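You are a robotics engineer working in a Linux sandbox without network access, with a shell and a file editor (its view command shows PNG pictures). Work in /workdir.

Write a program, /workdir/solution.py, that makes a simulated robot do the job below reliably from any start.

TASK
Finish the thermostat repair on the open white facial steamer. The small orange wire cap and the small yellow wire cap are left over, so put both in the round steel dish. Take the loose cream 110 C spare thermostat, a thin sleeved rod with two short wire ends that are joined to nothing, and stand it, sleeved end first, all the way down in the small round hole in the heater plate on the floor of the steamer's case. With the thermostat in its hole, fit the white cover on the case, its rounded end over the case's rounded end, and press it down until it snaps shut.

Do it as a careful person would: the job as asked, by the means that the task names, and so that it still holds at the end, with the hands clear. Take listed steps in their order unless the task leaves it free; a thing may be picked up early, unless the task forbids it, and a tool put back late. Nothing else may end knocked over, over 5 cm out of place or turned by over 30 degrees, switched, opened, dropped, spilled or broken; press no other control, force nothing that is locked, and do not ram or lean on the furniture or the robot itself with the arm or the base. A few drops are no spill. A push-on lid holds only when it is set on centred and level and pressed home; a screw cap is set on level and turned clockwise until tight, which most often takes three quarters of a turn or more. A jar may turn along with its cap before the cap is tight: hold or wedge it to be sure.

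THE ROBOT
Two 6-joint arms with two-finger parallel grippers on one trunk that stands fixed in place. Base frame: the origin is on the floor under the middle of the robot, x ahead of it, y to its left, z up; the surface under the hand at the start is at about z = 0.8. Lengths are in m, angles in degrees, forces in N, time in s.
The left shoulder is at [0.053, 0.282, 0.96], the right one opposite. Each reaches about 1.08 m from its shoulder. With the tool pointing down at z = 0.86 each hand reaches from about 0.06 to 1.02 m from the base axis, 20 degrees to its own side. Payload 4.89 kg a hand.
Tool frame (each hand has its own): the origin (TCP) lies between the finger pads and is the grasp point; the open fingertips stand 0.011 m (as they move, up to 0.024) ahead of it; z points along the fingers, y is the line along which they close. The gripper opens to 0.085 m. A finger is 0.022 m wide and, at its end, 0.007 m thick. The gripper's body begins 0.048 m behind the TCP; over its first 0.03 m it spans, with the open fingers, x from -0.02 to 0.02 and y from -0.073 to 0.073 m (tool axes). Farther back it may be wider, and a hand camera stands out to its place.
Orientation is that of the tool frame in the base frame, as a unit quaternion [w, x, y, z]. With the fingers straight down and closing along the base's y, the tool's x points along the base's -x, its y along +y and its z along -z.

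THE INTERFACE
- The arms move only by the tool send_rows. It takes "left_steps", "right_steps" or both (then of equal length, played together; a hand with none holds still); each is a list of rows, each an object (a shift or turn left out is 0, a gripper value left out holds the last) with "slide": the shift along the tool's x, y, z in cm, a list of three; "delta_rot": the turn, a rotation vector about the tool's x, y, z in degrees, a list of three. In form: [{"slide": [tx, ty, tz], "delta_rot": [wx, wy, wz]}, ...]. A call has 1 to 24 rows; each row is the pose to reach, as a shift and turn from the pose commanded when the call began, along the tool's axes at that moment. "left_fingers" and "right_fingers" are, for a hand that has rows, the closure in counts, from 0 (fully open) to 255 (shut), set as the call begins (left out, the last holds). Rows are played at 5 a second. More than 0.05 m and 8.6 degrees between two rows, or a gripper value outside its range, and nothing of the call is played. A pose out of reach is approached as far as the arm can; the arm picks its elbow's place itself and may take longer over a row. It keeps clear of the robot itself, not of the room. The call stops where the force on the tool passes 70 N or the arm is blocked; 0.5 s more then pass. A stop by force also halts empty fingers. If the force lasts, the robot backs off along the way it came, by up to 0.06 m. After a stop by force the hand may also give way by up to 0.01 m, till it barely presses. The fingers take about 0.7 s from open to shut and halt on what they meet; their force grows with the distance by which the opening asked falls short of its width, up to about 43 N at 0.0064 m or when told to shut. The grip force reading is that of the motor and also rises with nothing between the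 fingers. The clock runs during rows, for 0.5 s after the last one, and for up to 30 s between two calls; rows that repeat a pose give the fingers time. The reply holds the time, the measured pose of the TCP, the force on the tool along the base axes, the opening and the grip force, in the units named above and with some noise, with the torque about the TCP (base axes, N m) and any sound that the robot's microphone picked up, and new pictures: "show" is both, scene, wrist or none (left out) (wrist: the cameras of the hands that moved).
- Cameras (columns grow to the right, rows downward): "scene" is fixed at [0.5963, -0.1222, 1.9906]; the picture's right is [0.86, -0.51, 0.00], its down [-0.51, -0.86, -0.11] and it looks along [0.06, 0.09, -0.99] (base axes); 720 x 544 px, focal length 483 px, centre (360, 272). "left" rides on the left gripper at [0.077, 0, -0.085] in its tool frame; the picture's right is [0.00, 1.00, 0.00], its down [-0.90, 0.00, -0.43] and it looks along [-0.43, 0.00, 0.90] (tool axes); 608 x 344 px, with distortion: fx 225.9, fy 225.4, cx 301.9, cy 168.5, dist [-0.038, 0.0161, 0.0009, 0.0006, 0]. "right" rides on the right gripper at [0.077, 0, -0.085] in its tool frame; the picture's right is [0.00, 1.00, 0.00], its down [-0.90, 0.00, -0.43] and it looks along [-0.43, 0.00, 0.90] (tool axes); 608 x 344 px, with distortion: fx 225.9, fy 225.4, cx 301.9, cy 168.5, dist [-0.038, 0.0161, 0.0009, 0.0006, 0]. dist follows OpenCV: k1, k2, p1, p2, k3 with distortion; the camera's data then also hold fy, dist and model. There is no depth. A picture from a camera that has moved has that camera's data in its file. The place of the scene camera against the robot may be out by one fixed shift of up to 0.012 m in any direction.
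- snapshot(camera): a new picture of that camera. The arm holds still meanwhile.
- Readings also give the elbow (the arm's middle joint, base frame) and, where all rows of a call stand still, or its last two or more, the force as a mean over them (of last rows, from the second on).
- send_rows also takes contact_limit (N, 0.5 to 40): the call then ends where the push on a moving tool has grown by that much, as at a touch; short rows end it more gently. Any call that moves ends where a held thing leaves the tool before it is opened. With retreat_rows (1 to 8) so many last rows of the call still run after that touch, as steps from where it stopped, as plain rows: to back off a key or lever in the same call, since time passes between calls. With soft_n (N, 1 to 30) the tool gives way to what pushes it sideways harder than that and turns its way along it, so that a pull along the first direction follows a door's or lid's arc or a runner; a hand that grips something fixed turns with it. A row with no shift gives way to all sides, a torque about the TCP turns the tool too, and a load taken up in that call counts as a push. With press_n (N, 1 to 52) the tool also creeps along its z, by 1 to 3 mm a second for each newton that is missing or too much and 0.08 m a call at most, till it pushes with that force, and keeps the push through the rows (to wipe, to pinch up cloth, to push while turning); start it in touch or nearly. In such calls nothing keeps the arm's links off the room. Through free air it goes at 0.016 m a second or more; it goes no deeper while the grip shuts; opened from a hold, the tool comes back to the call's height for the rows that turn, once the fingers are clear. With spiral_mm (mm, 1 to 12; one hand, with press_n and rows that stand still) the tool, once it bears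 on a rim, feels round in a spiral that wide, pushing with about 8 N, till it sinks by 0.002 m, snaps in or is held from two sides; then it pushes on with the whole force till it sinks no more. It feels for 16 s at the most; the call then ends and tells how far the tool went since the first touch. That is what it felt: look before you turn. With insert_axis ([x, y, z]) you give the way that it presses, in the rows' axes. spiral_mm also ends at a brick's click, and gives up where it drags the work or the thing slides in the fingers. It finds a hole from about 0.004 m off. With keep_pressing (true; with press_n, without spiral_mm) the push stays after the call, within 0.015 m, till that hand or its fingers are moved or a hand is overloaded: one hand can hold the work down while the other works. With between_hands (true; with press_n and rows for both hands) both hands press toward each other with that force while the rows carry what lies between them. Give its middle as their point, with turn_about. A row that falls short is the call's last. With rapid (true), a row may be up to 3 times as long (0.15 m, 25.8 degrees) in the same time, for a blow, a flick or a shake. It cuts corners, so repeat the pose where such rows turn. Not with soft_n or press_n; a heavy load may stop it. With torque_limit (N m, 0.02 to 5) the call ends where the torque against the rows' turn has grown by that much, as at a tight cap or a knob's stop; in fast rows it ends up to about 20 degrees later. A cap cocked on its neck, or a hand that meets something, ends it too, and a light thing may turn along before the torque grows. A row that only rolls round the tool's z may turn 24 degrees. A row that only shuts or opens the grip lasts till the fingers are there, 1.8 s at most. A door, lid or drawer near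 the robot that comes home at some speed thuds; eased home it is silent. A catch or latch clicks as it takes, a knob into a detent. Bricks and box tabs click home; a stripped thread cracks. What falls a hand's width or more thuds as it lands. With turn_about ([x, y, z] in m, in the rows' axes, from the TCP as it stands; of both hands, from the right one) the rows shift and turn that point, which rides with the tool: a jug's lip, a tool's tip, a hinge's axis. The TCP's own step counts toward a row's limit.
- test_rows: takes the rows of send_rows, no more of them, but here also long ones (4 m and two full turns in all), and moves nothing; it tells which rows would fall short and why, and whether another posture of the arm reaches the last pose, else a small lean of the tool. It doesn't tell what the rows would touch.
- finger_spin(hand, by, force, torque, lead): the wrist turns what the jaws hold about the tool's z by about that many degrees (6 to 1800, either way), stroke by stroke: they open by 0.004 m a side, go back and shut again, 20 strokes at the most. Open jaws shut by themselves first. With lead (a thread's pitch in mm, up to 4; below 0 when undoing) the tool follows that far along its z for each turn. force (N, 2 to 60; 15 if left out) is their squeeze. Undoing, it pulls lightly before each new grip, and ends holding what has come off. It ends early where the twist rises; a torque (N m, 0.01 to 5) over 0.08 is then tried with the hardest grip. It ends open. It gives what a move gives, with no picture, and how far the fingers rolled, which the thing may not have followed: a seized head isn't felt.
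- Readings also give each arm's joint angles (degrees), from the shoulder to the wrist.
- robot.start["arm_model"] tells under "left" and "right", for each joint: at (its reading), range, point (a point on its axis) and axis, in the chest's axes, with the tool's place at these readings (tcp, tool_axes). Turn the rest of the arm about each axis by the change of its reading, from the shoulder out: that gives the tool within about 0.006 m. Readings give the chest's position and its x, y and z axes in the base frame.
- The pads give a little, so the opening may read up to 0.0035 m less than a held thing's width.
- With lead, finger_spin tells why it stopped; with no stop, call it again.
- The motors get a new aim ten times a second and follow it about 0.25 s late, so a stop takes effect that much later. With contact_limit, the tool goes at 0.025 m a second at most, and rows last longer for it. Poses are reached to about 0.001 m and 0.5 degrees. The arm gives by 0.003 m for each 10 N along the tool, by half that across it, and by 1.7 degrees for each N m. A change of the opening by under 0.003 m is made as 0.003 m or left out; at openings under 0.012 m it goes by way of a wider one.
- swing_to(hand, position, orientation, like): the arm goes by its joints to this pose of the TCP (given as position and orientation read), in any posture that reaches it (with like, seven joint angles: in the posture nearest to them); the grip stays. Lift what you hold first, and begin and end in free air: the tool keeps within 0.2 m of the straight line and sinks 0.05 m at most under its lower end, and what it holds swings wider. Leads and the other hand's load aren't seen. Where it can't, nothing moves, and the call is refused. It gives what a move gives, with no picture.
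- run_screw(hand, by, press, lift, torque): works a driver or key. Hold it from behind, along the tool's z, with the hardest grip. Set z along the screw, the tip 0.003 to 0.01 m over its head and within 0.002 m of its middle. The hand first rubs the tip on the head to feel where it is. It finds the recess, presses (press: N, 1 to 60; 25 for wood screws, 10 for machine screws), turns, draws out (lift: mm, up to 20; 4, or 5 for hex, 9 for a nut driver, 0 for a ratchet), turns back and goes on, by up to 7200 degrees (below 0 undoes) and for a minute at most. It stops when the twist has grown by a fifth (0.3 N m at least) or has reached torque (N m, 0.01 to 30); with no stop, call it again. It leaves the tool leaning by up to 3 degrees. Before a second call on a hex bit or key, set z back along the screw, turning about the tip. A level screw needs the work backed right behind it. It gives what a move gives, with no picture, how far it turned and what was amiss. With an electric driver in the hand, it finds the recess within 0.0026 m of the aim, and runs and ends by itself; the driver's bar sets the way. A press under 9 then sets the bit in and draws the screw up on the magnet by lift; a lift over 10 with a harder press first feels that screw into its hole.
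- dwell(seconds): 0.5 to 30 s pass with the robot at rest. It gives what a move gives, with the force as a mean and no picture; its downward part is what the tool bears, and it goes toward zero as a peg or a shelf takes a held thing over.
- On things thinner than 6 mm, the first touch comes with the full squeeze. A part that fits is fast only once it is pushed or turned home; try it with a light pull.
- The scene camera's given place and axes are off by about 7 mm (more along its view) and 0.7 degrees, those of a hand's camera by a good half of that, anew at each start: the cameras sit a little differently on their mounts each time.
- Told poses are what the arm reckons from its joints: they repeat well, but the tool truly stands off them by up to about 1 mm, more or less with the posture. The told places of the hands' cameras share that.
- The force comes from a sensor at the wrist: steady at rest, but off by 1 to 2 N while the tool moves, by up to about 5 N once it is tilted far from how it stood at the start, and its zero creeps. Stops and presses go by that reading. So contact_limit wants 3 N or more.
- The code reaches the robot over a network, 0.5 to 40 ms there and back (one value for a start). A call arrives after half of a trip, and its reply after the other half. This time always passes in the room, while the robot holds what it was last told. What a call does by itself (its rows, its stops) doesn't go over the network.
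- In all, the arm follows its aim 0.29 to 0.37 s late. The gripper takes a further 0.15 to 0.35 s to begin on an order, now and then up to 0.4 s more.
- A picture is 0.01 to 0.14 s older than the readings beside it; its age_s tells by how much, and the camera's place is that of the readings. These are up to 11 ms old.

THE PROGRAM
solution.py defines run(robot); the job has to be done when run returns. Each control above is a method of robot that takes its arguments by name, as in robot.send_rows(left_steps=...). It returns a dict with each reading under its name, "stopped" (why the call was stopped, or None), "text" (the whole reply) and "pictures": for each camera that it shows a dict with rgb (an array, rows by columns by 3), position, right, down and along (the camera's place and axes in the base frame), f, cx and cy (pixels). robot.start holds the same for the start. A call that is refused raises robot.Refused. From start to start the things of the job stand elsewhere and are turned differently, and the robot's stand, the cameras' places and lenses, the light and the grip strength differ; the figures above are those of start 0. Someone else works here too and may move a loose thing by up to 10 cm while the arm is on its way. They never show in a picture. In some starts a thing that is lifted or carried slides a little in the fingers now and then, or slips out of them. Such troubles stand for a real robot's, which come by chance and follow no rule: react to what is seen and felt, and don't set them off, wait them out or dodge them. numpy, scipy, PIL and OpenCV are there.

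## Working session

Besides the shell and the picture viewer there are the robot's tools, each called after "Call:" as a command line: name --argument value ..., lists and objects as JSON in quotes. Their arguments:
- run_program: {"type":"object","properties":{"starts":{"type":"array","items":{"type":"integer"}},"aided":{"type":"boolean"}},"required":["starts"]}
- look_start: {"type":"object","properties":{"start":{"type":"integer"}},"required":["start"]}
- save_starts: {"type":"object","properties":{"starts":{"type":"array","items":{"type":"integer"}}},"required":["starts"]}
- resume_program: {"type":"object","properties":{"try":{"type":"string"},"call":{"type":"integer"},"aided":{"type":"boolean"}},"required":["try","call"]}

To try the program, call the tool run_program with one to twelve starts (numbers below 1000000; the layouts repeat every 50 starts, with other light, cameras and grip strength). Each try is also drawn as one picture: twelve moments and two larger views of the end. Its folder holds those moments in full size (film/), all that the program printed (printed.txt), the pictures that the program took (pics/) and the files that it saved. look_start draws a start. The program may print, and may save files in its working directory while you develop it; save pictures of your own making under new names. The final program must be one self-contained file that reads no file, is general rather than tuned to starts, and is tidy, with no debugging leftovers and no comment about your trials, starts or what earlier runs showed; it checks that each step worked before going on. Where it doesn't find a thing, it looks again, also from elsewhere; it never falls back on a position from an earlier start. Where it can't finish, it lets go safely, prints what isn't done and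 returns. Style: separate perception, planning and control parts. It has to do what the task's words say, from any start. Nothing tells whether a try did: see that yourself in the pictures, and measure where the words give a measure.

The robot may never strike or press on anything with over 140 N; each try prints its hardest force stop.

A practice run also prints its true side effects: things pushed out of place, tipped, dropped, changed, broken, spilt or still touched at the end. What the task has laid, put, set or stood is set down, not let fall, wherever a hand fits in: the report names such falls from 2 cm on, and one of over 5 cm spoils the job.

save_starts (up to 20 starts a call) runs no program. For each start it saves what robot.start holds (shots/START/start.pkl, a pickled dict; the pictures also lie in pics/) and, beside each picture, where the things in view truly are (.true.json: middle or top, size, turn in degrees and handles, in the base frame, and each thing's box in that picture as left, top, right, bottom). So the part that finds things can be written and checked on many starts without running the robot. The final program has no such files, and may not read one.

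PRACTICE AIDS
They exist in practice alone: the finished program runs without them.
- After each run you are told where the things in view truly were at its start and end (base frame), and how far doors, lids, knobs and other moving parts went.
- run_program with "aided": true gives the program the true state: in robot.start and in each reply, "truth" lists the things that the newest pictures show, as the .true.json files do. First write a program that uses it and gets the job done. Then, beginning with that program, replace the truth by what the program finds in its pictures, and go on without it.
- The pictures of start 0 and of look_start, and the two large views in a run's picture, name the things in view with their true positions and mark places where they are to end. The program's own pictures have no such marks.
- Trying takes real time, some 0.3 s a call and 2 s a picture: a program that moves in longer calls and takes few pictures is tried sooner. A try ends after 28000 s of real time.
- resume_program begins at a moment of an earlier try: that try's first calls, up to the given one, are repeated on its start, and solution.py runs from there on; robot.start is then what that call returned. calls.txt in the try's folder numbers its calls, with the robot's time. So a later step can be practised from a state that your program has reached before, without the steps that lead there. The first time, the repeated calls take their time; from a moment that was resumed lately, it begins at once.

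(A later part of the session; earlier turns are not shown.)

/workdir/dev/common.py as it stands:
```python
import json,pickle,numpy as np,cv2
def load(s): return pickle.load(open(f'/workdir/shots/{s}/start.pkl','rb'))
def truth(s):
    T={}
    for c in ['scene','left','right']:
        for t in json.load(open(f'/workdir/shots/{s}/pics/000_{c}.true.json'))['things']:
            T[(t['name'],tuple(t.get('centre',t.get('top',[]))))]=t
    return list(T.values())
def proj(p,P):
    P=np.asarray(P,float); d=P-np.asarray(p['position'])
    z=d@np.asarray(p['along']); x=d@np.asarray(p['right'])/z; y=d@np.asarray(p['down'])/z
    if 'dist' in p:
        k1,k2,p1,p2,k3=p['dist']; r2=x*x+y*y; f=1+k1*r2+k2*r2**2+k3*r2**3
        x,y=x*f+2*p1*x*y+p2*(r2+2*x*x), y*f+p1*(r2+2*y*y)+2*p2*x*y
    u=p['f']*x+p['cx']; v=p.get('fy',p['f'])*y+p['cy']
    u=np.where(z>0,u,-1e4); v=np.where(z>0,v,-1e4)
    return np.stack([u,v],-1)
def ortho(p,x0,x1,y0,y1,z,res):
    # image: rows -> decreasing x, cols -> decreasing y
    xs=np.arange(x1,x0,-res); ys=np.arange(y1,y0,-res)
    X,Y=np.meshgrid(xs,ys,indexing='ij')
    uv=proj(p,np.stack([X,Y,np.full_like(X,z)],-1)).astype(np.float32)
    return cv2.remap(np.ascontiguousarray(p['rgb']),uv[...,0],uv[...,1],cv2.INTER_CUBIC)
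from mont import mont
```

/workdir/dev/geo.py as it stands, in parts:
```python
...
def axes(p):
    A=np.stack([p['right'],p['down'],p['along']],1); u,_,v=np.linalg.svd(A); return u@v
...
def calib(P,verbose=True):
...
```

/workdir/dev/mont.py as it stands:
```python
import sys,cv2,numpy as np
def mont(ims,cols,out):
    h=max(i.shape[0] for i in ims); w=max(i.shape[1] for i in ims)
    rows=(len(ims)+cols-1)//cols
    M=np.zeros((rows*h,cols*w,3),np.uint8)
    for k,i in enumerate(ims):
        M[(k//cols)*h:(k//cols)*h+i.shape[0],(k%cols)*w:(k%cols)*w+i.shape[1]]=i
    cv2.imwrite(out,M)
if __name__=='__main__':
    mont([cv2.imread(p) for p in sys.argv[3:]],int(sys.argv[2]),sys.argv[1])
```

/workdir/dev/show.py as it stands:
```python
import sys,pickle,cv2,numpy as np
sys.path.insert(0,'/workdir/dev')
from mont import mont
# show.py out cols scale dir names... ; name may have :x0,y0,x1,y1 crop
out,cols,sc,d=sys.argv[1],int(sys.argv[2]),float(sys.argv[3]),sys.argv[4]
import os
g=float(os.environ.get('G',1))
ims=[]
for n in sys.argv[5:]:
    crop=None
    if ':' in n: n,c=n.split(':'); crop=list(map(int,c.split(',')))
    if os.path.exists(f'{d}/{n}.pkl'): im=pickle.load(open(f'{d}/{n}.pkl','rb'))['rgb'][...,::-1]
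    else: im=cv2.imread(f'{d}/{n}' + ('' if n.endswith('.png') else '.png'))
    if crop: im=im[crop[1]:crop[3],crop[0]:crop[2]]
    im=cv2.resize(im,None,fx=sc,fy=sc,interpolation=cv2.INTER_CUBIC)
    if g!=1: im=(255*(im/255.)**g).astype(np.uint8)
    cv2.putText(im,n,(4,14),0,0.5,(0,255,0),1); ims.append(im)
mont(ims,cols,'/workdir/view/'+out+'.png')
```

View /workdir/view/a.png

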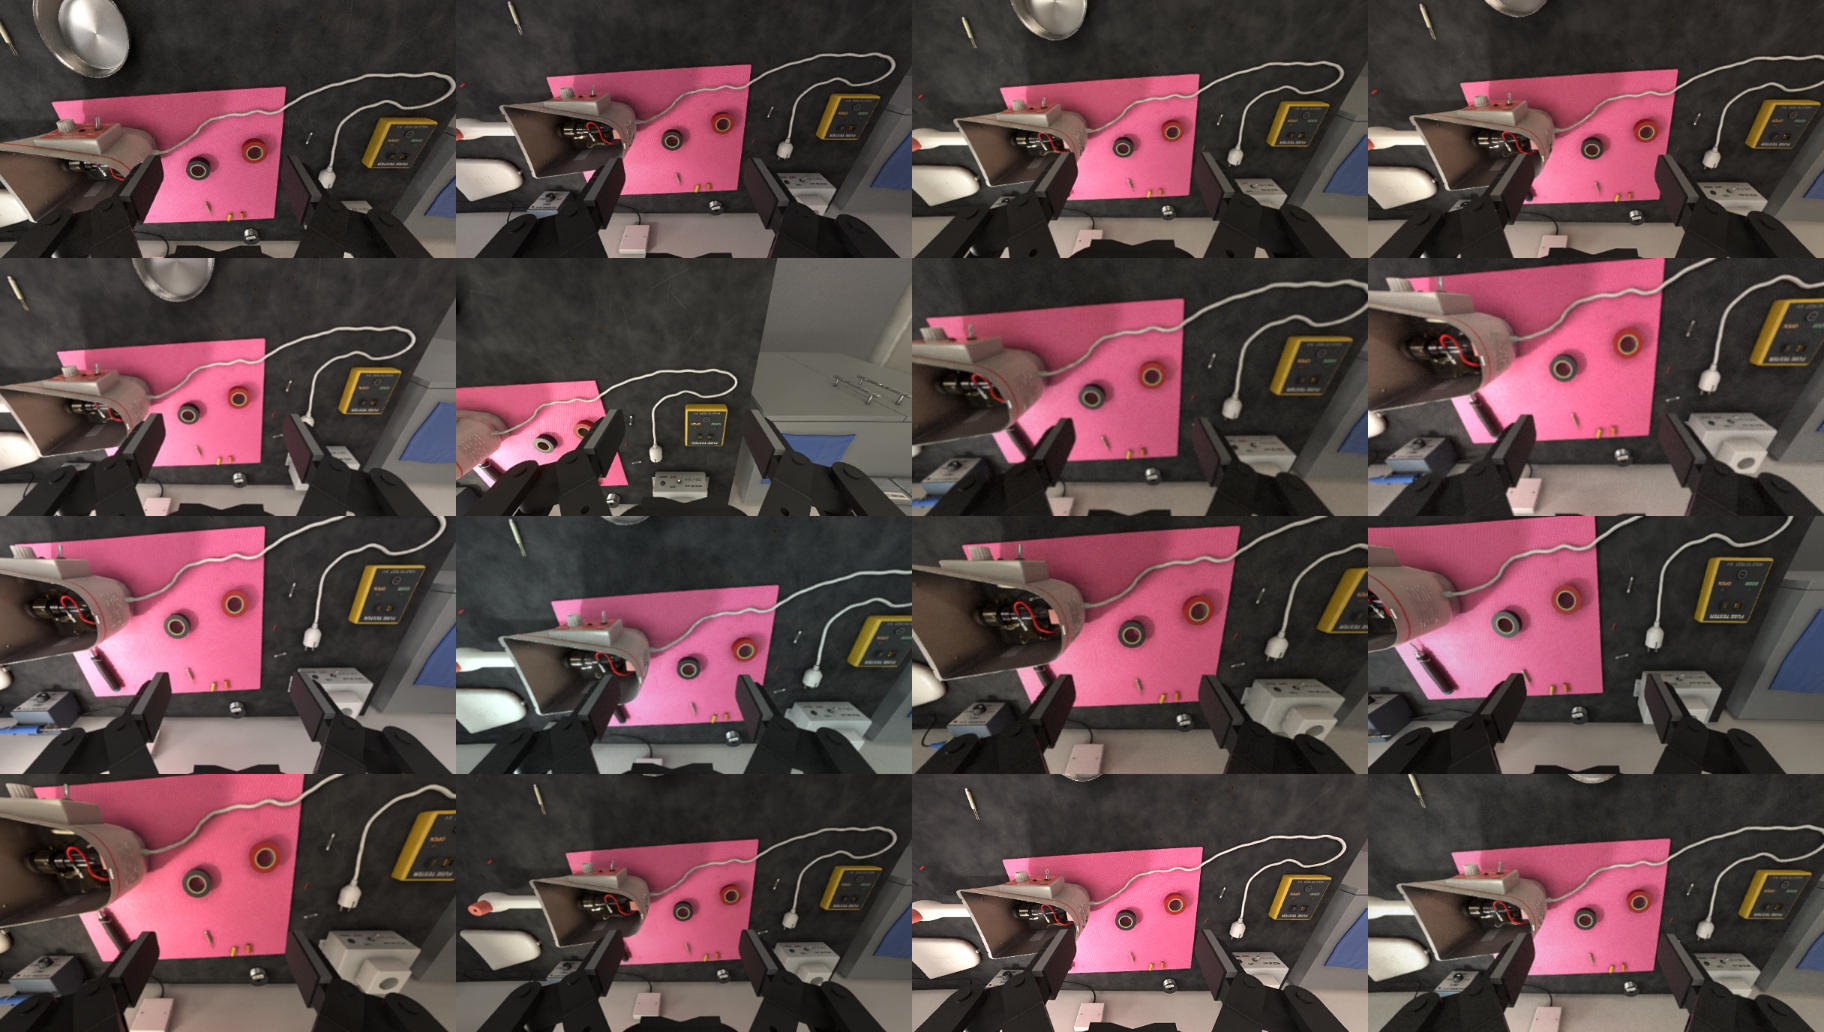

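```bash
mkdir -p /workdir/src; cd /workdir
cat > src/0_head.py <<'E'
"""Finish the thermostat repair on the facial steamer.

The wire caps go into the steel dish, the spare thermostat into the heater hole, and the
cover onto the case.  Parts: geometry, the known shapes, perception, planning, control, job.
Lengths are in metres and angles in degrees, in the robot's base frame.
"""
import itertools
from dataclasses import dataclass

import cv2
import numpy as np
from scipy.optimize import least_squares
from scipy.spatial.transform import Rotation


class Trouble(Exception):
    """A step did not work out; the message says what was seen or felt."""


# ---------------------------------------------------------------------------------------
# Geometry
# ---------------------------------------------------------------------------------------

UP = np.array([0.0, 0.0, 1.0])
FINGERS_DOWN = np.diag([-1.0, 1.0, -1.0])


def unit(vector):
    return vector / np.linalg.norm(vector, axis=-1, keepdims=True)


def wrap(angle):
    return (angle + 180.0) % 360.0 - 180.0


def bearing(vector):
    return np.degrees(np.arctan2(vector[1], vector[0]))


def direction(heading):
    return np.array([np.cos(np.radians(heading)), np.sin(np.radians(heading)), 0.0])


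def rotation(vector):
    return Rotation.from_rotvec(vector, degrees=True).as_matrix()


def rotation_vector(matrix):
    return Rotation.from_matrix(matrix).as_rotvec(degrees=True)


def swing(start, end):
    """The rotation vector of the shortest turn from one direction to another."""
    axis = np.cross(start, end)
    sine = np.linalg.norm(axis)
    return axis * np.degrees(np.arctan2(sine, start @ end)) / max(sine, 1e-12)


def downward(heading, lean=0.0, toward=None):
    """Tool axes with the fingers down and the camera facing `heading`.

    The fingers are then leaned to point toward `toward`, which is the heading if left out.
    """
    toward = heading if toward is None else toward
    return rotation(lean * direction(toward - 90)) @ rotation(heading * UP) @ FINGERS_DOWN


@dataclass(frozen=True)
class Pose:
    """A frame: its origin and its axes as the columns of a matrix."""
    origin: np.ndarray
    axes: np.ndarray

    @staticmethod
    def level(origin, heading):
        return Pose(np.asarray(origin, float), rotation(heading * UP))

    @staticmethod
    def placing(local, point, axes):
        """The frame with these axes that has its point `local` at `point`."""
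        return Pose(point - axes @ np.asarray(local, float), axes)

    @property
    def heading(self):
        return bearing(self.axes[:, 0])

    def world(self, local):
        return self.origin + np.asarray(local, float) @ self.axes.T

    def local(self, point):
        return (np.asarray(point, float) - self.origin) @ self.axes

    def shifted(self, shift):
        return Pose(self.origin + shift, self.axes)

    def at_height(self, z):
        return self.shifted((z - self.origin[2]) * UP)

    def inverse(self):
        return Pose(-self.origin @ self.axes, self.axes.T)

    def __matmul__(self, other):
        return Pose(self.world(other.origin), self.axes @ other.axes)


E
cat > src/4_control.py <<'E'
# ---------------------------------------------------------------------------------------
# Control
# ---------------------------------------------------------------------------------------

ROWS_PER_CALL = 24


class Hand:
    """One arm with its gripper and camera.  `aim` is the pose last commanded."""

    def __init__(self, robot, name, readings):
        self.robot, self.name, self.readings = robot, name, readings
        self.arm = Arm.from_model(robot.start["arm_model"][name], readings["chest position"])
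        self.aim = self.pose
        self.mount = np.zeros(6)

    @property
    def pose(self):
        w, x, y, z = self.readings[self.name + "_orientation"]
        return Pose(np.array(self.readings[self.name + "_position"], float),
                    Rotation.from_quat([x, y, z, w]).as_matrix())

    @property
    def opening(self):
        return self.readings[self.name + "_gripper_width"]

    def _rows(self, poses):
        return [{"slide": (100 * self.aim.local(pose.origin)).tolist(),
                 "delta_rot": rotation_vector(self.aim.axes.T @ pose.axes).tolist()}
                for pose in poses]

    def _play(self, poses, opening=None, **options):
        """Plays the poses as rows, and gives the reply of the last call."""
        if opening is not None:
            options[self.name + "_fingers"] = finger_counts(opening)
        for first in range(0, len(poses), ROWS_PER_CALL):
            part = poses[first:first + ROWS_PER_CALL]
            try:
                reply = self.robot.send_rows(**{self.name + "_steps": self._rows(part)}, **options)
            except self.robot.Refused as refusal:
                raise Trouble(f"the {self.name} arm refused a move: {refusal}") from refusal
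            self.readings.update(reply)
            self.aim = self.pose if reply["stopped"] else part[-1]
            if reply["stopped"]:
                break
        return reply

    def can_follow(self, waypoints):
        poses = [pose for start, end in itertools.pairwise([self.aim, *waypoints])
                 for pose in self.arm.line(start, end, step=0.25, turn=45)]
        try:
            reply = self.robot.test_rows(**{self.name + "_steps": self._rows(poses)})
        except self.robot.Refused:
            return False
        return not any("fall short" in key for key in reply)

    def move(self, goal, step=0.04, opening=None):
        """Goes straight to the pose through free air."""
        reply = self._play(self.arm.line(self.aim, goal, step) + [goal], opening)
        if reply["stopped"]:
            raise Trouble(f"the {self.name} hand was stopped: {reply['stopped']}")
        if np.linalg.norm(self.pose.origin - goal.origin) > 0.005:
            self.aim = self.pose
            raise Trouble(f"the {self.name} hand fell short of its goal")

    def follow(self, waypoints, step=0.04):
        for goal in waypoints:
            self.move(goal, step)

    def feel(self, shift, force=3.0):
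        """Moves slowly by at most `shift`, and tells whether something was touched."""
        poses = self.arm.line(self.aim, self.aim.shifted(shift), step=0.004)
        return bool(self._play(poses, contact_limit=force)["stopped"])

    def press(self, force):
        """Pushes along the fingers, and tells whether a snap was heard."""
        reply = self._play([self.aim] * 4, press_n=force)
        self.aim = self.pose.shifted(self.pose.axes[:, 2] * GIVE_PER_NEWTON * force)
        return "snap" in str(reply.get("heard", ""))

    def grip(self, opening):
        self._play([self.aim], opening)
        return self.opening

    def load(self):
        """The mean force on the tool at rest."""
        self.readings.update(self.robot.dwell(seconds=1))
        return np.array(self.readings[self.name + "_mean force"], float)

    def look(self):
        reply = self.robot.snapshot(camera=self.name)
        self.readings.update(reply)
        return View.from_picture(reply["pictures"][self.name], self.opening).remounted(self.mount)


E
cat > src/3_planning.py <<'E'
# ---------------------------------------------------------------------------------------
# Planning
# ---------------------------------------------------------------------------------------

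CAMERA = np.array([0.077, 0.0, -0.085])     # in the tool frame
SIGHT = np.array([-0.21, 0.0, 0.98])        # the line of sight that the fingers leave most free
FULL_OPENING = 0.085
GIVE_PER_NEWTON = 0.0003


def finger_counts(opening):
    return int(round(np.interp(opening, [0, 0.0059, 0.0149, 0.0285, FULL_OPENING],
                               [255, 235, 210, 170, 0])))


@dataclass(frozen=True)
class Arm:
    """What is needed of an arm's build to keep its wrist within its range."""
    base: np.ndarray
    wrist_offset: float

    @staticmethod
    def from_model(model, chest):
        base = np.array(model["point"][0], float)
        offset = (np.array(model["tcp"]) - base) @ np.array(model["axis"][1])
        return Arm(base + chest, -np.sign(base[1]) * abs(offset))

    @property
    def side(self):
        return np.sign(self.base[1])

    def plane(self, point):
        """The heading of the arm's plane when its hand is at the point."""
        reach = (point - self.base)[:2]
        sine = np.clip(self.wrist_offset / np.linalg.norm(reach), -1, 1)
        return bearing(reach) - np.degrees(np.arcsin(sine))

    def _lean_and_heading(self, pose):
        lean = swing(-UP, pose.axes[:, 2])
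        heading = bearing((rotation(lean).T @ pose.axes @ FINGERS_DOWN)[:, 0])
        plane = self.plane(pose.origin)
        return lean, plane + wrap(heading - plane)

    def line(self, start, end, step, turn=7.0):
        """Poses along a straight line, turning the way that the wrist's range allows."""
        (lean0, heading0), (lean1, heading1) = map(self._lean_and_heading, (start, end))
        angle = np.hypot(np.linalg.norm(lean1 - lean0), heading1 - heading0)
        count = int(np.ceil(max(np.linalg.norm(end.origin - start.origin) / step, angle / turn, 1)))
        return [Pose(start.origin + t * (end.origin - start.origin),
                     rotation(lean0 + t * (lean1 - lean0))
                     @ downward(heading0 + t * (heading1 - heading0)))
                for t in np.arange(1, count + 1) / count]


def viewpoint(target, distance, axes):
    """The tool pose from which the hand's camera sees the target at that distance."""
    return Pose.placing(CAMERA + distance * SIGHT, target, axes)


E
cat > dev/stub.py <<'E'
import pickle
class View:
    n=0
    @staticmethod
    def from_picture(p,w):
        v=View(); v.p=dict(p); return v
    def remounted(s,m): return s
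def save(hand,name):
    v=hand.look(); p=v.p; p['truth']=hand.readings.get('truth'); p['tool']=(hand.pose.origin,hand.pose.axes); p['aim']=(hand.aim.origin,hand.aim.axes); p['width']=hand.opening
    pickle.dump(p,open(name+'.pkl','wb'))
E
cat > dev/d1.py <<'E'
def run(robot):
    rd=dict(robot.start); hands={n:Hand(robot,n,rd) for n in ('left','right')}
    T={t['name']:t for t in rd['truth']}; case=np.array(T['facial steamer']['centre']); case[2]=0.945; d=case-[0.645,-0.008,0.945]
    def P(x,y,z,*a): return Pose(np.array([x,y,z]),downward(*a))
    def go(h,pose,name):
        if h.can_follow([pose]): h.move(pose); save(h,name)
        else: print('no',name)
    for h in hands.values(): h.move(P(0.36,0.56*h.arm.side,1.15,0))
    for n,h in hands.items():
        s=h.arm.side; c=n[0]
        for i,(x,y,hd,ln) in enumerate([(0.40,0.45,-40,-10),(0.42,0.22,0,0),(0.42,0.16,-85,-12),(0.60,0.22,-30,10),(0.62,0.42,0,0)]):
            go(h,P(x,y*s,1.16,hd*s,ln),f'{c}o{i}')
        pl=h.arm.plane(case)
        for i,(hd,ln,to,dist) in enumerate([(-110,0,0,.26),(-110,25,-110,.26),(-55,-12,-55,.24),(0,25,0,.26),(0,-12,0,.22),(55,15,-40,.26),(110,25,110,.26),(110,0,0,.24),(160,0,0,.24)]):
            go(h,viewpoint(case,dist,downward(pl+s*hd,ln,pl+s*to)),f'{c}r{i}')
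        hole=np.array([0.673,0.010,0.851])+d
        for i,hd in enumerate([11,-40*s,60*s]):
            go(h,viewpoint(hole,0.25,downward(hd)),f'{c}h{i}')
        def low(t,dist,R,name):
            v=viewpoint(t,dist,R); go(h,v,name)
        if n=='left':
            cap=np.array([0.898,0.297,0.81])+d
            h.move(P(0.75,cap[1],1.05,0))
            low(cap,0.25,downward(0,20),'lc0'); low(cap,0.17,downward(0,15),'lc1')
            h.move(P(0.75,cap[1],1.05,0))
            dish=np.array(T['steel parts dish']['centre']) if 'steel parts dish' in T else None
            if dish is not None:
                h.move(P(0.42,dish[1],1.05,0))
                low(dish,0.26,downward(h.arm.plane(dish),-12),'ld0')
        else:
            cov=np.array([0.852,-0.428,0.82])+d
            h.move(P(0.70,-0.3,1.08,0))
            low(cov,0.30,downward(0,15),'rk0'); low(cov,0.28,downward(-82,15,0),'rk1')
            nose=np.array([0.836,-0.314,0.81])+d
            low(nose+[0,-0.06,0],0.2,downward(-82,10,0),'rk2'); low(nose,0.17,downward(-82),'rk3')
            h.move(P(0.75,-0.35,1.0,-40))
            th=np.array([0.395,-0.15,0.804])+d
            h.move(P(0.42,th[1],1.05,0))
            low(th,0.25,downward(0),'rt0'); low(th,0.16,downward(0),'rt1')
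        h.move(h.aim.at_height(1.12)); h.move(P(0.36,0.56*s,1.15,0))
    p=dict(robot.snapshot(camera='scene')['pictures']['scene']); pickle.dump(p,open('scene.pkl','wb'))
E
cat src/0_head.py src/3_planning.py src/4_control.py dev/stub.py dev/d1.py > solution.py; python3 -V
```

```text
Python 3.13.15
```

Call:
run_program --starts '[0,27,48,4]' --aided true

```text
start 0: the program ran to its end; ended at 142 s after 142 calls; force stops 0; side effects: none; picture: runs/013_start0/film.png
truly, at the start (base frame, m): wire cap middle [0.894, 0.316, 0.81], turned 96.0 degrees; steel parts dish middle [0.394, 0.026, 0.821], turned -82.0 degrees; wire cap middle [0.902, 0.277, 0.81], turned 79.0 degrees; spare thermostat middle [0.401, -0.15, 0.804], turned 90.0 degrees; heater hole top [0.673, 0.01, 0.819], turned -90.0 degrees; facial steamer middle [0.645, -0.008, 0.875], turned -90.0 degrees; steam nozzle middle [0.645, -0.25, 0.87], turned to 0.0 degrees (shut 0.0, open 90.0); heat knob middle [0.545, -0.024, 0.889], turned to 35.0 degrees (shut -35.0, open 35.0); white lamp lead middle [0.619, 0.076, 0.881]; steamer power switch middle [0.542, 0.031, 0.884], turned to -25.0 degrees (shut -25.0, open 25.0); insulating tape middle [0.65, 0.335, 0.814], turned 50.0 degrees; wired thermostat middle [0.596, -0.032, 0.844], turned 177.0 degrees; blue wire middle [0.661, 0.064, 0.871]; brown wire middle [0.619, 0.055, 0.851]; red wire middle [0.646, 0.04, 0.884]; thermostat lead middle [0.614, -0.004, 0.861]
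truly, at the end (base frame, m): wire cap middle [0.894, 0.316, 0.81], turned 96.0 degrees; steel parts dish middle [0.394, 0.026, 0.821], turned -82.0 degrees; wire cap middle [0.902, 0.277, 0.81], turned 79.0 degrees; spare thermostat middle [0.401, -0.15, 0.804], turned 90.0 degrees; heater hole top [0.673, 0.01, 0.819], turned -90.0 degrees; facial steamer middle [0.645, -0.008, 0.875], turned -90.0 degrees; pliers middle [0.559, -0.518, 0.808], turned -15.0 degrees; steamer cord middle [0.543, 0.491, 0.807]; fuse test button middle [0.594, 0.68, 0.831], slid to -0.0 (shut 0.0, open 0.002); blackened fuse middle [0.62, 0.47, 0.803], turned -11.0 degrees; fuse tester middle [0.63, 0.68, 0.818], turned -90.0 degrees
truly, parts that move: steam nozzle turns from 0 (shut) to 90 (open) degrees: 0 at the start, 0 to 0 on the way, 0 at the end; heat knob turns from -35 (shut) to 35 (open) degrees: 35 at the start, 35 to 35 on the way, 35 at the end; steamer power switch turns from -25 (shut) to 25 (open) degrees: -25 at the start, -25 to -25 on the way, -25 at the end; fuse test button slides from 0 (shut) to 2 (open) mm: -0 at the start, -0 to -0 on the way, -0 at the end; breaker test button slides from 0 (shut) to 2 (open) mm: -0 at the start, -0 to -0 on the way, -0 at the end; outlet breaker turns from -25 (shut) to 25 (open) degrees: 25 at the start, 25 to 25 on the way, 25 at the end; arm set screw turns from 0 (shut) to 540 (open) degrees: 0 at the start, 0 to 0 on the way, 0 at the end; rear strap screw turns from 0 (shut) to 540 (open) degrees: 0 at the start, 0 to 0 on the way, 0 at the end

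start 27: the program ran to its end; ended at 140 s after 142 calls; force stops 0; side effects: none; picture: runs/013_start27/film.png
truly, at the start (base frame, m): wire cap middle [0.894, 0.316, 0.81], turned 96.0 degrees; steel parts dish middle [0.313, 0.083, 0.821], turned 131.0 degrees; wire cap middle [0.902, 0.277, 0.81], turned 79.0 degrees; spare thermostat middle [0.401, -0.15, 0.804], turned 90.0 degrees; heater hole top [0.673, 0.01, 0.819], turned -90.0 degrees; facial steamer middle [0.645, -0.008, 0.875], turned -90.0 degrees; white switch lead middle [0.605, 0.063, 0.9]; white lamp lead middle [0.619, 0.076, 0.881]; steamer power switch middle [0.542, 0.031, 0.884], turned to -25.0 degrees (shut -25.0, open 25.0); steam nozzle middle [0.645, -0.25, 0.87], turned to 0.0 degrees (shut 0.0, open 90.0); red wire middle [0.646, 0.04, 0.884]; heat knob middle [0.545, -0.024, 0.889], turned to 35.0 degrees (shut -35.0, open 35.0); blue wire middle [0.661, 0.064, 0.871]; brown wire middle [0.619, 0.055, 0.851]; earth wire middle [0.633, 0.054, 0.846]; heater wire middle [0.662, 0.048, 0.857]
truly, at the end (base frame, m): wire cap middle [0.894, 0.316, 0.81], turned 96.0 degrees; steel parts dish middle [0.313, 0.083, 0.821], turned 131.0 degrees; wire cap middle [0.902, 0.277, 0.81], turned 79.0 degrees; spare thermostat middle [0.401, -0.15, 0.804], turned 90.0 degrees; heater hole top [0.673, 0.01, 0.819], turned -90.0 degrees; facial steamer middle [0.645, -0.008, 0.875], turned -90.0 degrees; pliers middle [0.559, -0.518, 0.808], turned -15.0 degrees; steamer cord middle [0.543, 0.491, 0.807]; blackened fuse middle [0.62, 0.47, 0.803], turned -11.0 degrees; fuse tester middle [0.63, 0.68, 0.818], turned -90.0 degrees
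truly, parts that move: steamer power switch turns from -25 (shut) to 25 (open) degrees: -25 at the start, -25 to -25 on the way, -25 at the end; steam nozzle turns from 0 (shut) to 90 (open) degrees: 0 at the start, 0 to 0 on the way, 0 at the end; heat knob turns from -35 (shut) to 35 (open) degrees: 35 at the start, 35 to 35 on the way, 35 at the end; fuse test button slides from 0 (shut) to 2 (open) mm: -0 at the start, -0 to -0 on the way, -0 at the end; breaker test button slides from 0 (shut) to 2 (open) mm: -0 at the start, -0 to -0 on the way, -0 at the end; outlet breaker turns from -25 (shut) to 25 (open) degrees: 25 at the start, 25 to 25 on the way, 25 at the end; arm set screw turns from 0 (shut) to 540 (open) degrees: 0 at the start, 0 to 0 on the way, 0 at the end; rear strap screw turns from 0 (shut) to 540 (open) degrees: 0 at the start, 0 to 0 on the way, 0 at the end

start 48: the program ran to its end; ended at 133 s after 134 calls; force stops 0; side effects: none; picture: runs/013_start48/film.png
truly, at the start (base frame, m): wire cap middle [0.944, 0.266, 0.81], turned 96.0 degrees; steel parts dish middle [0.424, 0.23, 0.821], turned 89.0 degrees; wire cap middle [0.952, 0.227, 0.81], turned 79.0 degrees; spare thermostat middle [0.451, -0.2, 0.804], turned 90.0 degrees; facial steamer middle [0.695, -0.058, 0.875], turned -90.0 degrees; steam nozzle middle [0.695, -0.3, 0.87], turned to 0.0 degrees (shut 0.0, open 90.0); white switch lead middle [0.655, 0.013, 0.9]; steamer power switch middle [0.592, -0.019, 0.884], turned to -25.0 degrees (shut -25.0, open 25.0); white lamp lead middle [0.669, 0.026, 0.881]; red wire middle [0.696, -0.01, 0.884]; heat knob middle [0.595, -0.074, 0.889], turned to 35.0 degrees (shut -35.0, open 35.0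); blue wire middle [0.711, 0.014, 0.871]; brown wire middle [0.669, 0.005, 0.851]; red wire splice middle [0.705, -0.048, 0.882], turned 106.0 degrees; heater wire middle [0.712, -0.002, 0.857]; thermostat lead middle [0.649, -0.03, 0.842]
truly, at the end (base frame, m): wire cap middle [0.944, 0.266, 0.81], turned 96.0 degrees; steel parts dish middle [0.424, 0.23, 0.821], turned 89.0 degrees; wire cap middle [0.952, 0.227, 0.81], turned 79.0 degrees; spare thermostat middle [0.451, -0.2, 0.804], turned 90.0 degrees; facial steamer middle [0.695, -0.058, 0.875], turned -90.0 degrees; pliers middle [0.609, -0.568, 0.808], turned -15.0 degrees; steamer cord middle [0.593, 0.441, 0.807]; fuse test button middle [0.644, 0.63, 0.831], slid to -0.0 (shut 0.0, open 0.002)
truly, parts that move: steam nozzle turns from 0 (shut) to 90 (open) degrees: 0 at the start, 0 to 0 on the way, 0 at the end; steamer power switch turns from -25 (shut) to 25 (open) degrees: -25 at the start, -25 to -25 on the way, -25 at the end; heat knob turns from -35 (shut) to 35 (open) degrees: 35 at the start, 35 to 35 on the way, 35 at the end; fuse test button slides from 0 (shut) to 2 (open) mm: -0 at the start, -0 to -0 on the way, -0 at the end; breaker test button slides from 0 (shut) to 2 (open) mm: -0 at the start, -0 to -0 on the way, -0 at the end; outlet breaker turns from -25 (shut) to 25 (open) degrees: 25 at the start, 25 to 25 on the way, 25 at the end; arm set screw turns from 0 (shut) to 540 (open) degrees: 0 at the start, 0 to 0 on the way, 0 at the end; front strap screw turns from 0 (shut) to 540 (open) degrees: 0 at the start, 0 to 0 on the way, 0 at the end
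no lr1
no lr2
no lr4
no lr6

start 4: the program ran to its end; ended at 135 s after 136 calls; force stops 0; side effects: none; picture: runs/013_start4/film.png
truly, at the start (base frame, m): wire cap middle [0.894, 0.416, 0.81], turned 96.0 degrees; steel parts dish middle [0.341, 0.13, 0.821], turned 152.0 degrees; wire cap middle [0.902, 0.377, 0.81], turned 79.0 degrees; spare thermostat middle [0.401, -0.05, 0.804], turned 90.0 degrees; heater hole top [0.673, 0.11, 0.819], turned -90.0 degrees; facial steamer middle [0.645, 0.092, 0.875], turned -90.0 degrees; white switch lead middle [0.605, 0.163, 0.9]; steamer power switch middle [0.542, 0.131, 0.884], turned to -25.0 degrees (shut -25.0, open 25.0); red wire middle [0.646, 0.14, 0.884]; blue wire middle [0.661, 0.164, 0.871]; heat knob middle [0.546, 0.076, 0.889], turned to 35.0 degrees (shut -35.0, open 35.0); heater wire middle [0.663, 0.148, 0.857]; insulating tape middle [0.65, 0.435, 0.814], turned 50.0 degrees; thermostat lead middle [0.599, 0.12, 0.842]; red wire splice middle [0.655, 0.102, 0.882], turned 106.0 degrees; thermostat lead middle [0.614, 0.096, 0.861]
truly, at the end (base frame, m): wire cap middle [0.894, 0.416, 0.81], turned 96.0 degrees; steel parts dish middle [0.341, 0.13, 0.821], turned 152.0 degrees; wire cap middle [0.902, 0.377, 0.81], turned 79.0 degrees; spare thermostat middle [0.401, -0.05, 0.804], turned 90.0 degrees; heater hole top [0.673, 0.11, 0.819], turned -90.0 degrees; facial steamer middle [0.645, 0.092, 0.875], turned -90.0 degrees; steamer cord middle [0.544, 0.591, 0.807]; pliers middle [0.559, -0.418, 0.808], turned -15.0 degrees
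truly, parts that move: steamer power switch turns from -25 (shut) to 25 (open) degrees: -25 at the start, -25 to -25 on the way, -25 at the end; heat knob turns from -35 (shut) to 35 (open) degrees: 35 at the start, 35 to 35 on the way, 35 at the end; steam nozzle turns from 0 (shut) to 90 (open) degrees: 0 at the start, 0 to 0 on the way, 0 at the end; arm set screw turns from 0 (shut) to 540 (open) degrees: 0 at the start, 0 to 0 on the way, 0 at the end; rear strap screw turns from 0 (shut) to 540 (open) degrees: 0 at the start, 0 to 0 on the way, 0 at the end; front strap screw turns from 0 (shut) to 540 (open) degrees: 0 at the start, 0 to 0 on the way, 0 at the end; corner plate screw turns from 0 (shut) to 540 (open) degrees: 0 at the start, 0 to 0 on the way, 0 at the end; nose plate screw turns from 0 (shut) to 540 (open) degrees: 0 at the start, 0 to 0 on the way, 0 at the end
no rr2
no rr4
no rr6
```

```bash
cd /workdir; G=0.8 python3 dev/show.py a 4 0.8 runs/013_start27 lo0 lo1 lo2 lo3 lo4 lr0 lr1 lr2 lr3 lr4 lr5 lr6 lr7 lr8 lh0 lh1 lh2 lc0 lc1 ld0;  G=0.8 python3 dev/show.py b 4 0.8 runs/013_start48 ro0 ro1 ro2 ro3 ro4 rr0 rr3 rr8 rh0 rh1 rk0 rk1 rk2 rk3 rt0 rt1
cat > /tmp/a.py <<'E'
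import sys; sys.path.insert(0,'/workdir/dev')
from geo import *
np.set_printoptions(linewidth=200,suppress=True)
for run in ['013_start0','013_start27','013_start48','013_start4']:
  for c in 'lr':
    fs=sorted(glob.glob(f'/workdir/runs/{run}/{c}[or]?.pkl')); P=[pickle.load(open(f,'rb')) for f in fs]
    print(run,c,len(P),end=' '); calib(P)
    fs=sorted(glob.glob(f'/workdir/runs/{run}/{c}??.pkl')); P=[pickle.load(open(f,'rb')) for f in fs]
    print(run,c,len(P),end=' '); calib(P)
    e1=np.array([p['tool'][0]-p['aim'][0] for p in P])
    Rc=np.mean([p['aim'][1].T@axes(p) for p in P],0); t=np.array([p['position']-axes(p)@Rc.T@[0.077,0,-0.085] for p in P])
    e2=t-np.array([p['aim'][0] for p in P])
    print('   read-aim',e1.std(0).round(5),'cam-aim',e2.std(0).round(5),e2.mean(0).round(5),'cam-read',(e2-e1).std(0).round(5))
E
python3 /tmp/a.py
```

```text
013_start0 l 14 4233 1361 rms 0.41 mm [2.94 0.97 0.2 ] deg [ 0.06  0.06 -0.01] sd [0.07 0.14 0.33] [0.02 0.01 0.01]
013_start0 l 20 7811 2422 rms 0.41 mm [ 2.71  1.1  -0.06] deg [ 0.07  0.09 -0.02] sd [0.05 0.09 0.16] [0.01 0.01 0.01]
   read-aim [0.0003  0.00024 0.00033] cam-aim [0.0003  0.00024 0.00038] [-0.0006   0.00004 -0.0003 ] cam-read [0.00025 0.00018 0.00019]
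013_start0 r 14 3938 1687 rms 0.4 mm [ 2.53 -2.8   6.06] deg [ 0.28 -0.21 -0.05] sd [0.07 0.12 0.27] [0.02 0.01 0.01]
013_start0 r 23 8604 3005 rms 0.41 mm [ 2.47 -3.04  6.27] deg [ 0.25 -0.2  -0.04] sd [0.05 0.08 0.15] [0.01 0.01 0.01]
   read-aim [0.00029 0.00034 0.00038] cam-aim [0.00032 0.00037 0.00032] [-0.0002   0.00018 -0.0005 ] cam-read [0.00023 0.00022 0.00015]
013_start27 l 14 4083 1598 rms 0.43 mm [ 4.46 -1.67 -3.28] deg [ 0.35 -0.28  0.18] sd [0.07 0.12 0.32] [0.01 0.01 0.01]
013_start27 l 20 7847 2901 rms 0.42 mm [ 4.62 -1.51 -2.66] deg [ 0.38 -0.3   0.19] sd [0.05 0.08 0.16] [0.01 0.01 0.01]
   read-aim [0.00027 0.00028 0.00032] cam-aim [0.00034 0.00034 0.0003 ] [ 0.00004  0.00066 -0.00075] cam-read [0.00026 0.00021 0.00021]
013_start27 r 14 4569 2378 rms 0.36 mm [-2.39  1.43  1.01] deg [ 0.12 -0.34 -0.25] sd [0.05 0.07 0.19] [0.01 0.01 0.01]
013_start27 r 23 10118 4220 rms 0.37 mm [-2.46  1.21  1.03] deg [ 0.09 -0.34 -0.24] sd [0.04 0.08 0.12] [0.01 0.01 0.01]
   read-aim [0.00029 0.00044 0.00031] cam-aim [0.00026 0.0004  0.00034] [ 0.00049  0.00008 -0.00063] cam-read [0.00016 0.00019 0.00016]
013_start48 l 10 1853 550 rms 0.44 mm [-1.52 -1.99  0.87] deg [-0.05 -0.12 -0.26] sd [0.11 0.2  0.44] [0.02 0.02 0.02]
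013_start48 l 16 4552 1301 rms 0.44 mm [-1.9  -2.54  0.82] deg [-0.1  -0.06 -0.28] sd [0.07 0.15 0.23] [0.02 0.01 0.01]
   read-aim [0.00026 0.00025 0.00029] cam-aim [0.00033 0.00029 0.00033] [-0.00037 -0.00034 -0.00072] cam-read [0.00019 0.00014 0.00011]
013_start48 r 14 4252 2244 rms 0.37 mm [-3.7   3.17 -3.53] deg [0.59 0.01 0.29] sd [0.08 0.12 0.21] [0.01 0.01 0.01]
013_start48 r 23 9101 3895 rms 0.37 mm [-3.8   3.32 -3.07] deg [0.63 0.02 0.3 ] sd [0.05 0.08 0.14] [0.01 0.01 0.01]
   read-aim [0.00036 0.0003  0.00037] cam-aim [0.00038 0.00028 0.00029] [ 0.00005  0.00026 -0.00057] cam-read [0.00018 0.0002  0.00014]
013_start4 l 14 4542 1567 rms 0.42 mm [-1.59 -3.97  3.84] deg [ 0.3   0.23 -0.12] sd [0.08 0.13 0.29] [0.02 0.01 0.01]
013_start4 l 20 8352 2792 rms 0.43 mm [-1.62 -4.35  4.45] deg [ 0.25  0.24 -0.12] sd [0.05 0.09 0.16] [0.01 0.01 0.01]
   read-aim [0.00033 0.0003  0.00033] cam-aim [0.00033 0.0003  0.0003 ] [ 0.00056  0.00049 -0.00035] cam-read [0.00021 0.00023 0.00019]
013_start4 r 11 2031 1085 rms 0.39 mm [-1.07  2.98  6.89] deg [-0.19  0.63 -0.29] sd [0.07 0.23 0.3 ] [0.02 0.01 0.01]
013_start4 r 20 5417 2225 rms 0.4 mm [-1.14  3.21  7.41] deg [-0.14  0.63 -0.3 ] sd [0.04 0.14 0.21] [0.01 0.01 0.01]
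   read-aim [0.00031 0.00028 0.00031] cam-aim [0.00034 0.00033 0.00024] [ 0.00011 -0.00044 -0.0011 ] cam-read [0.00016 0.00019 0.00018]
```

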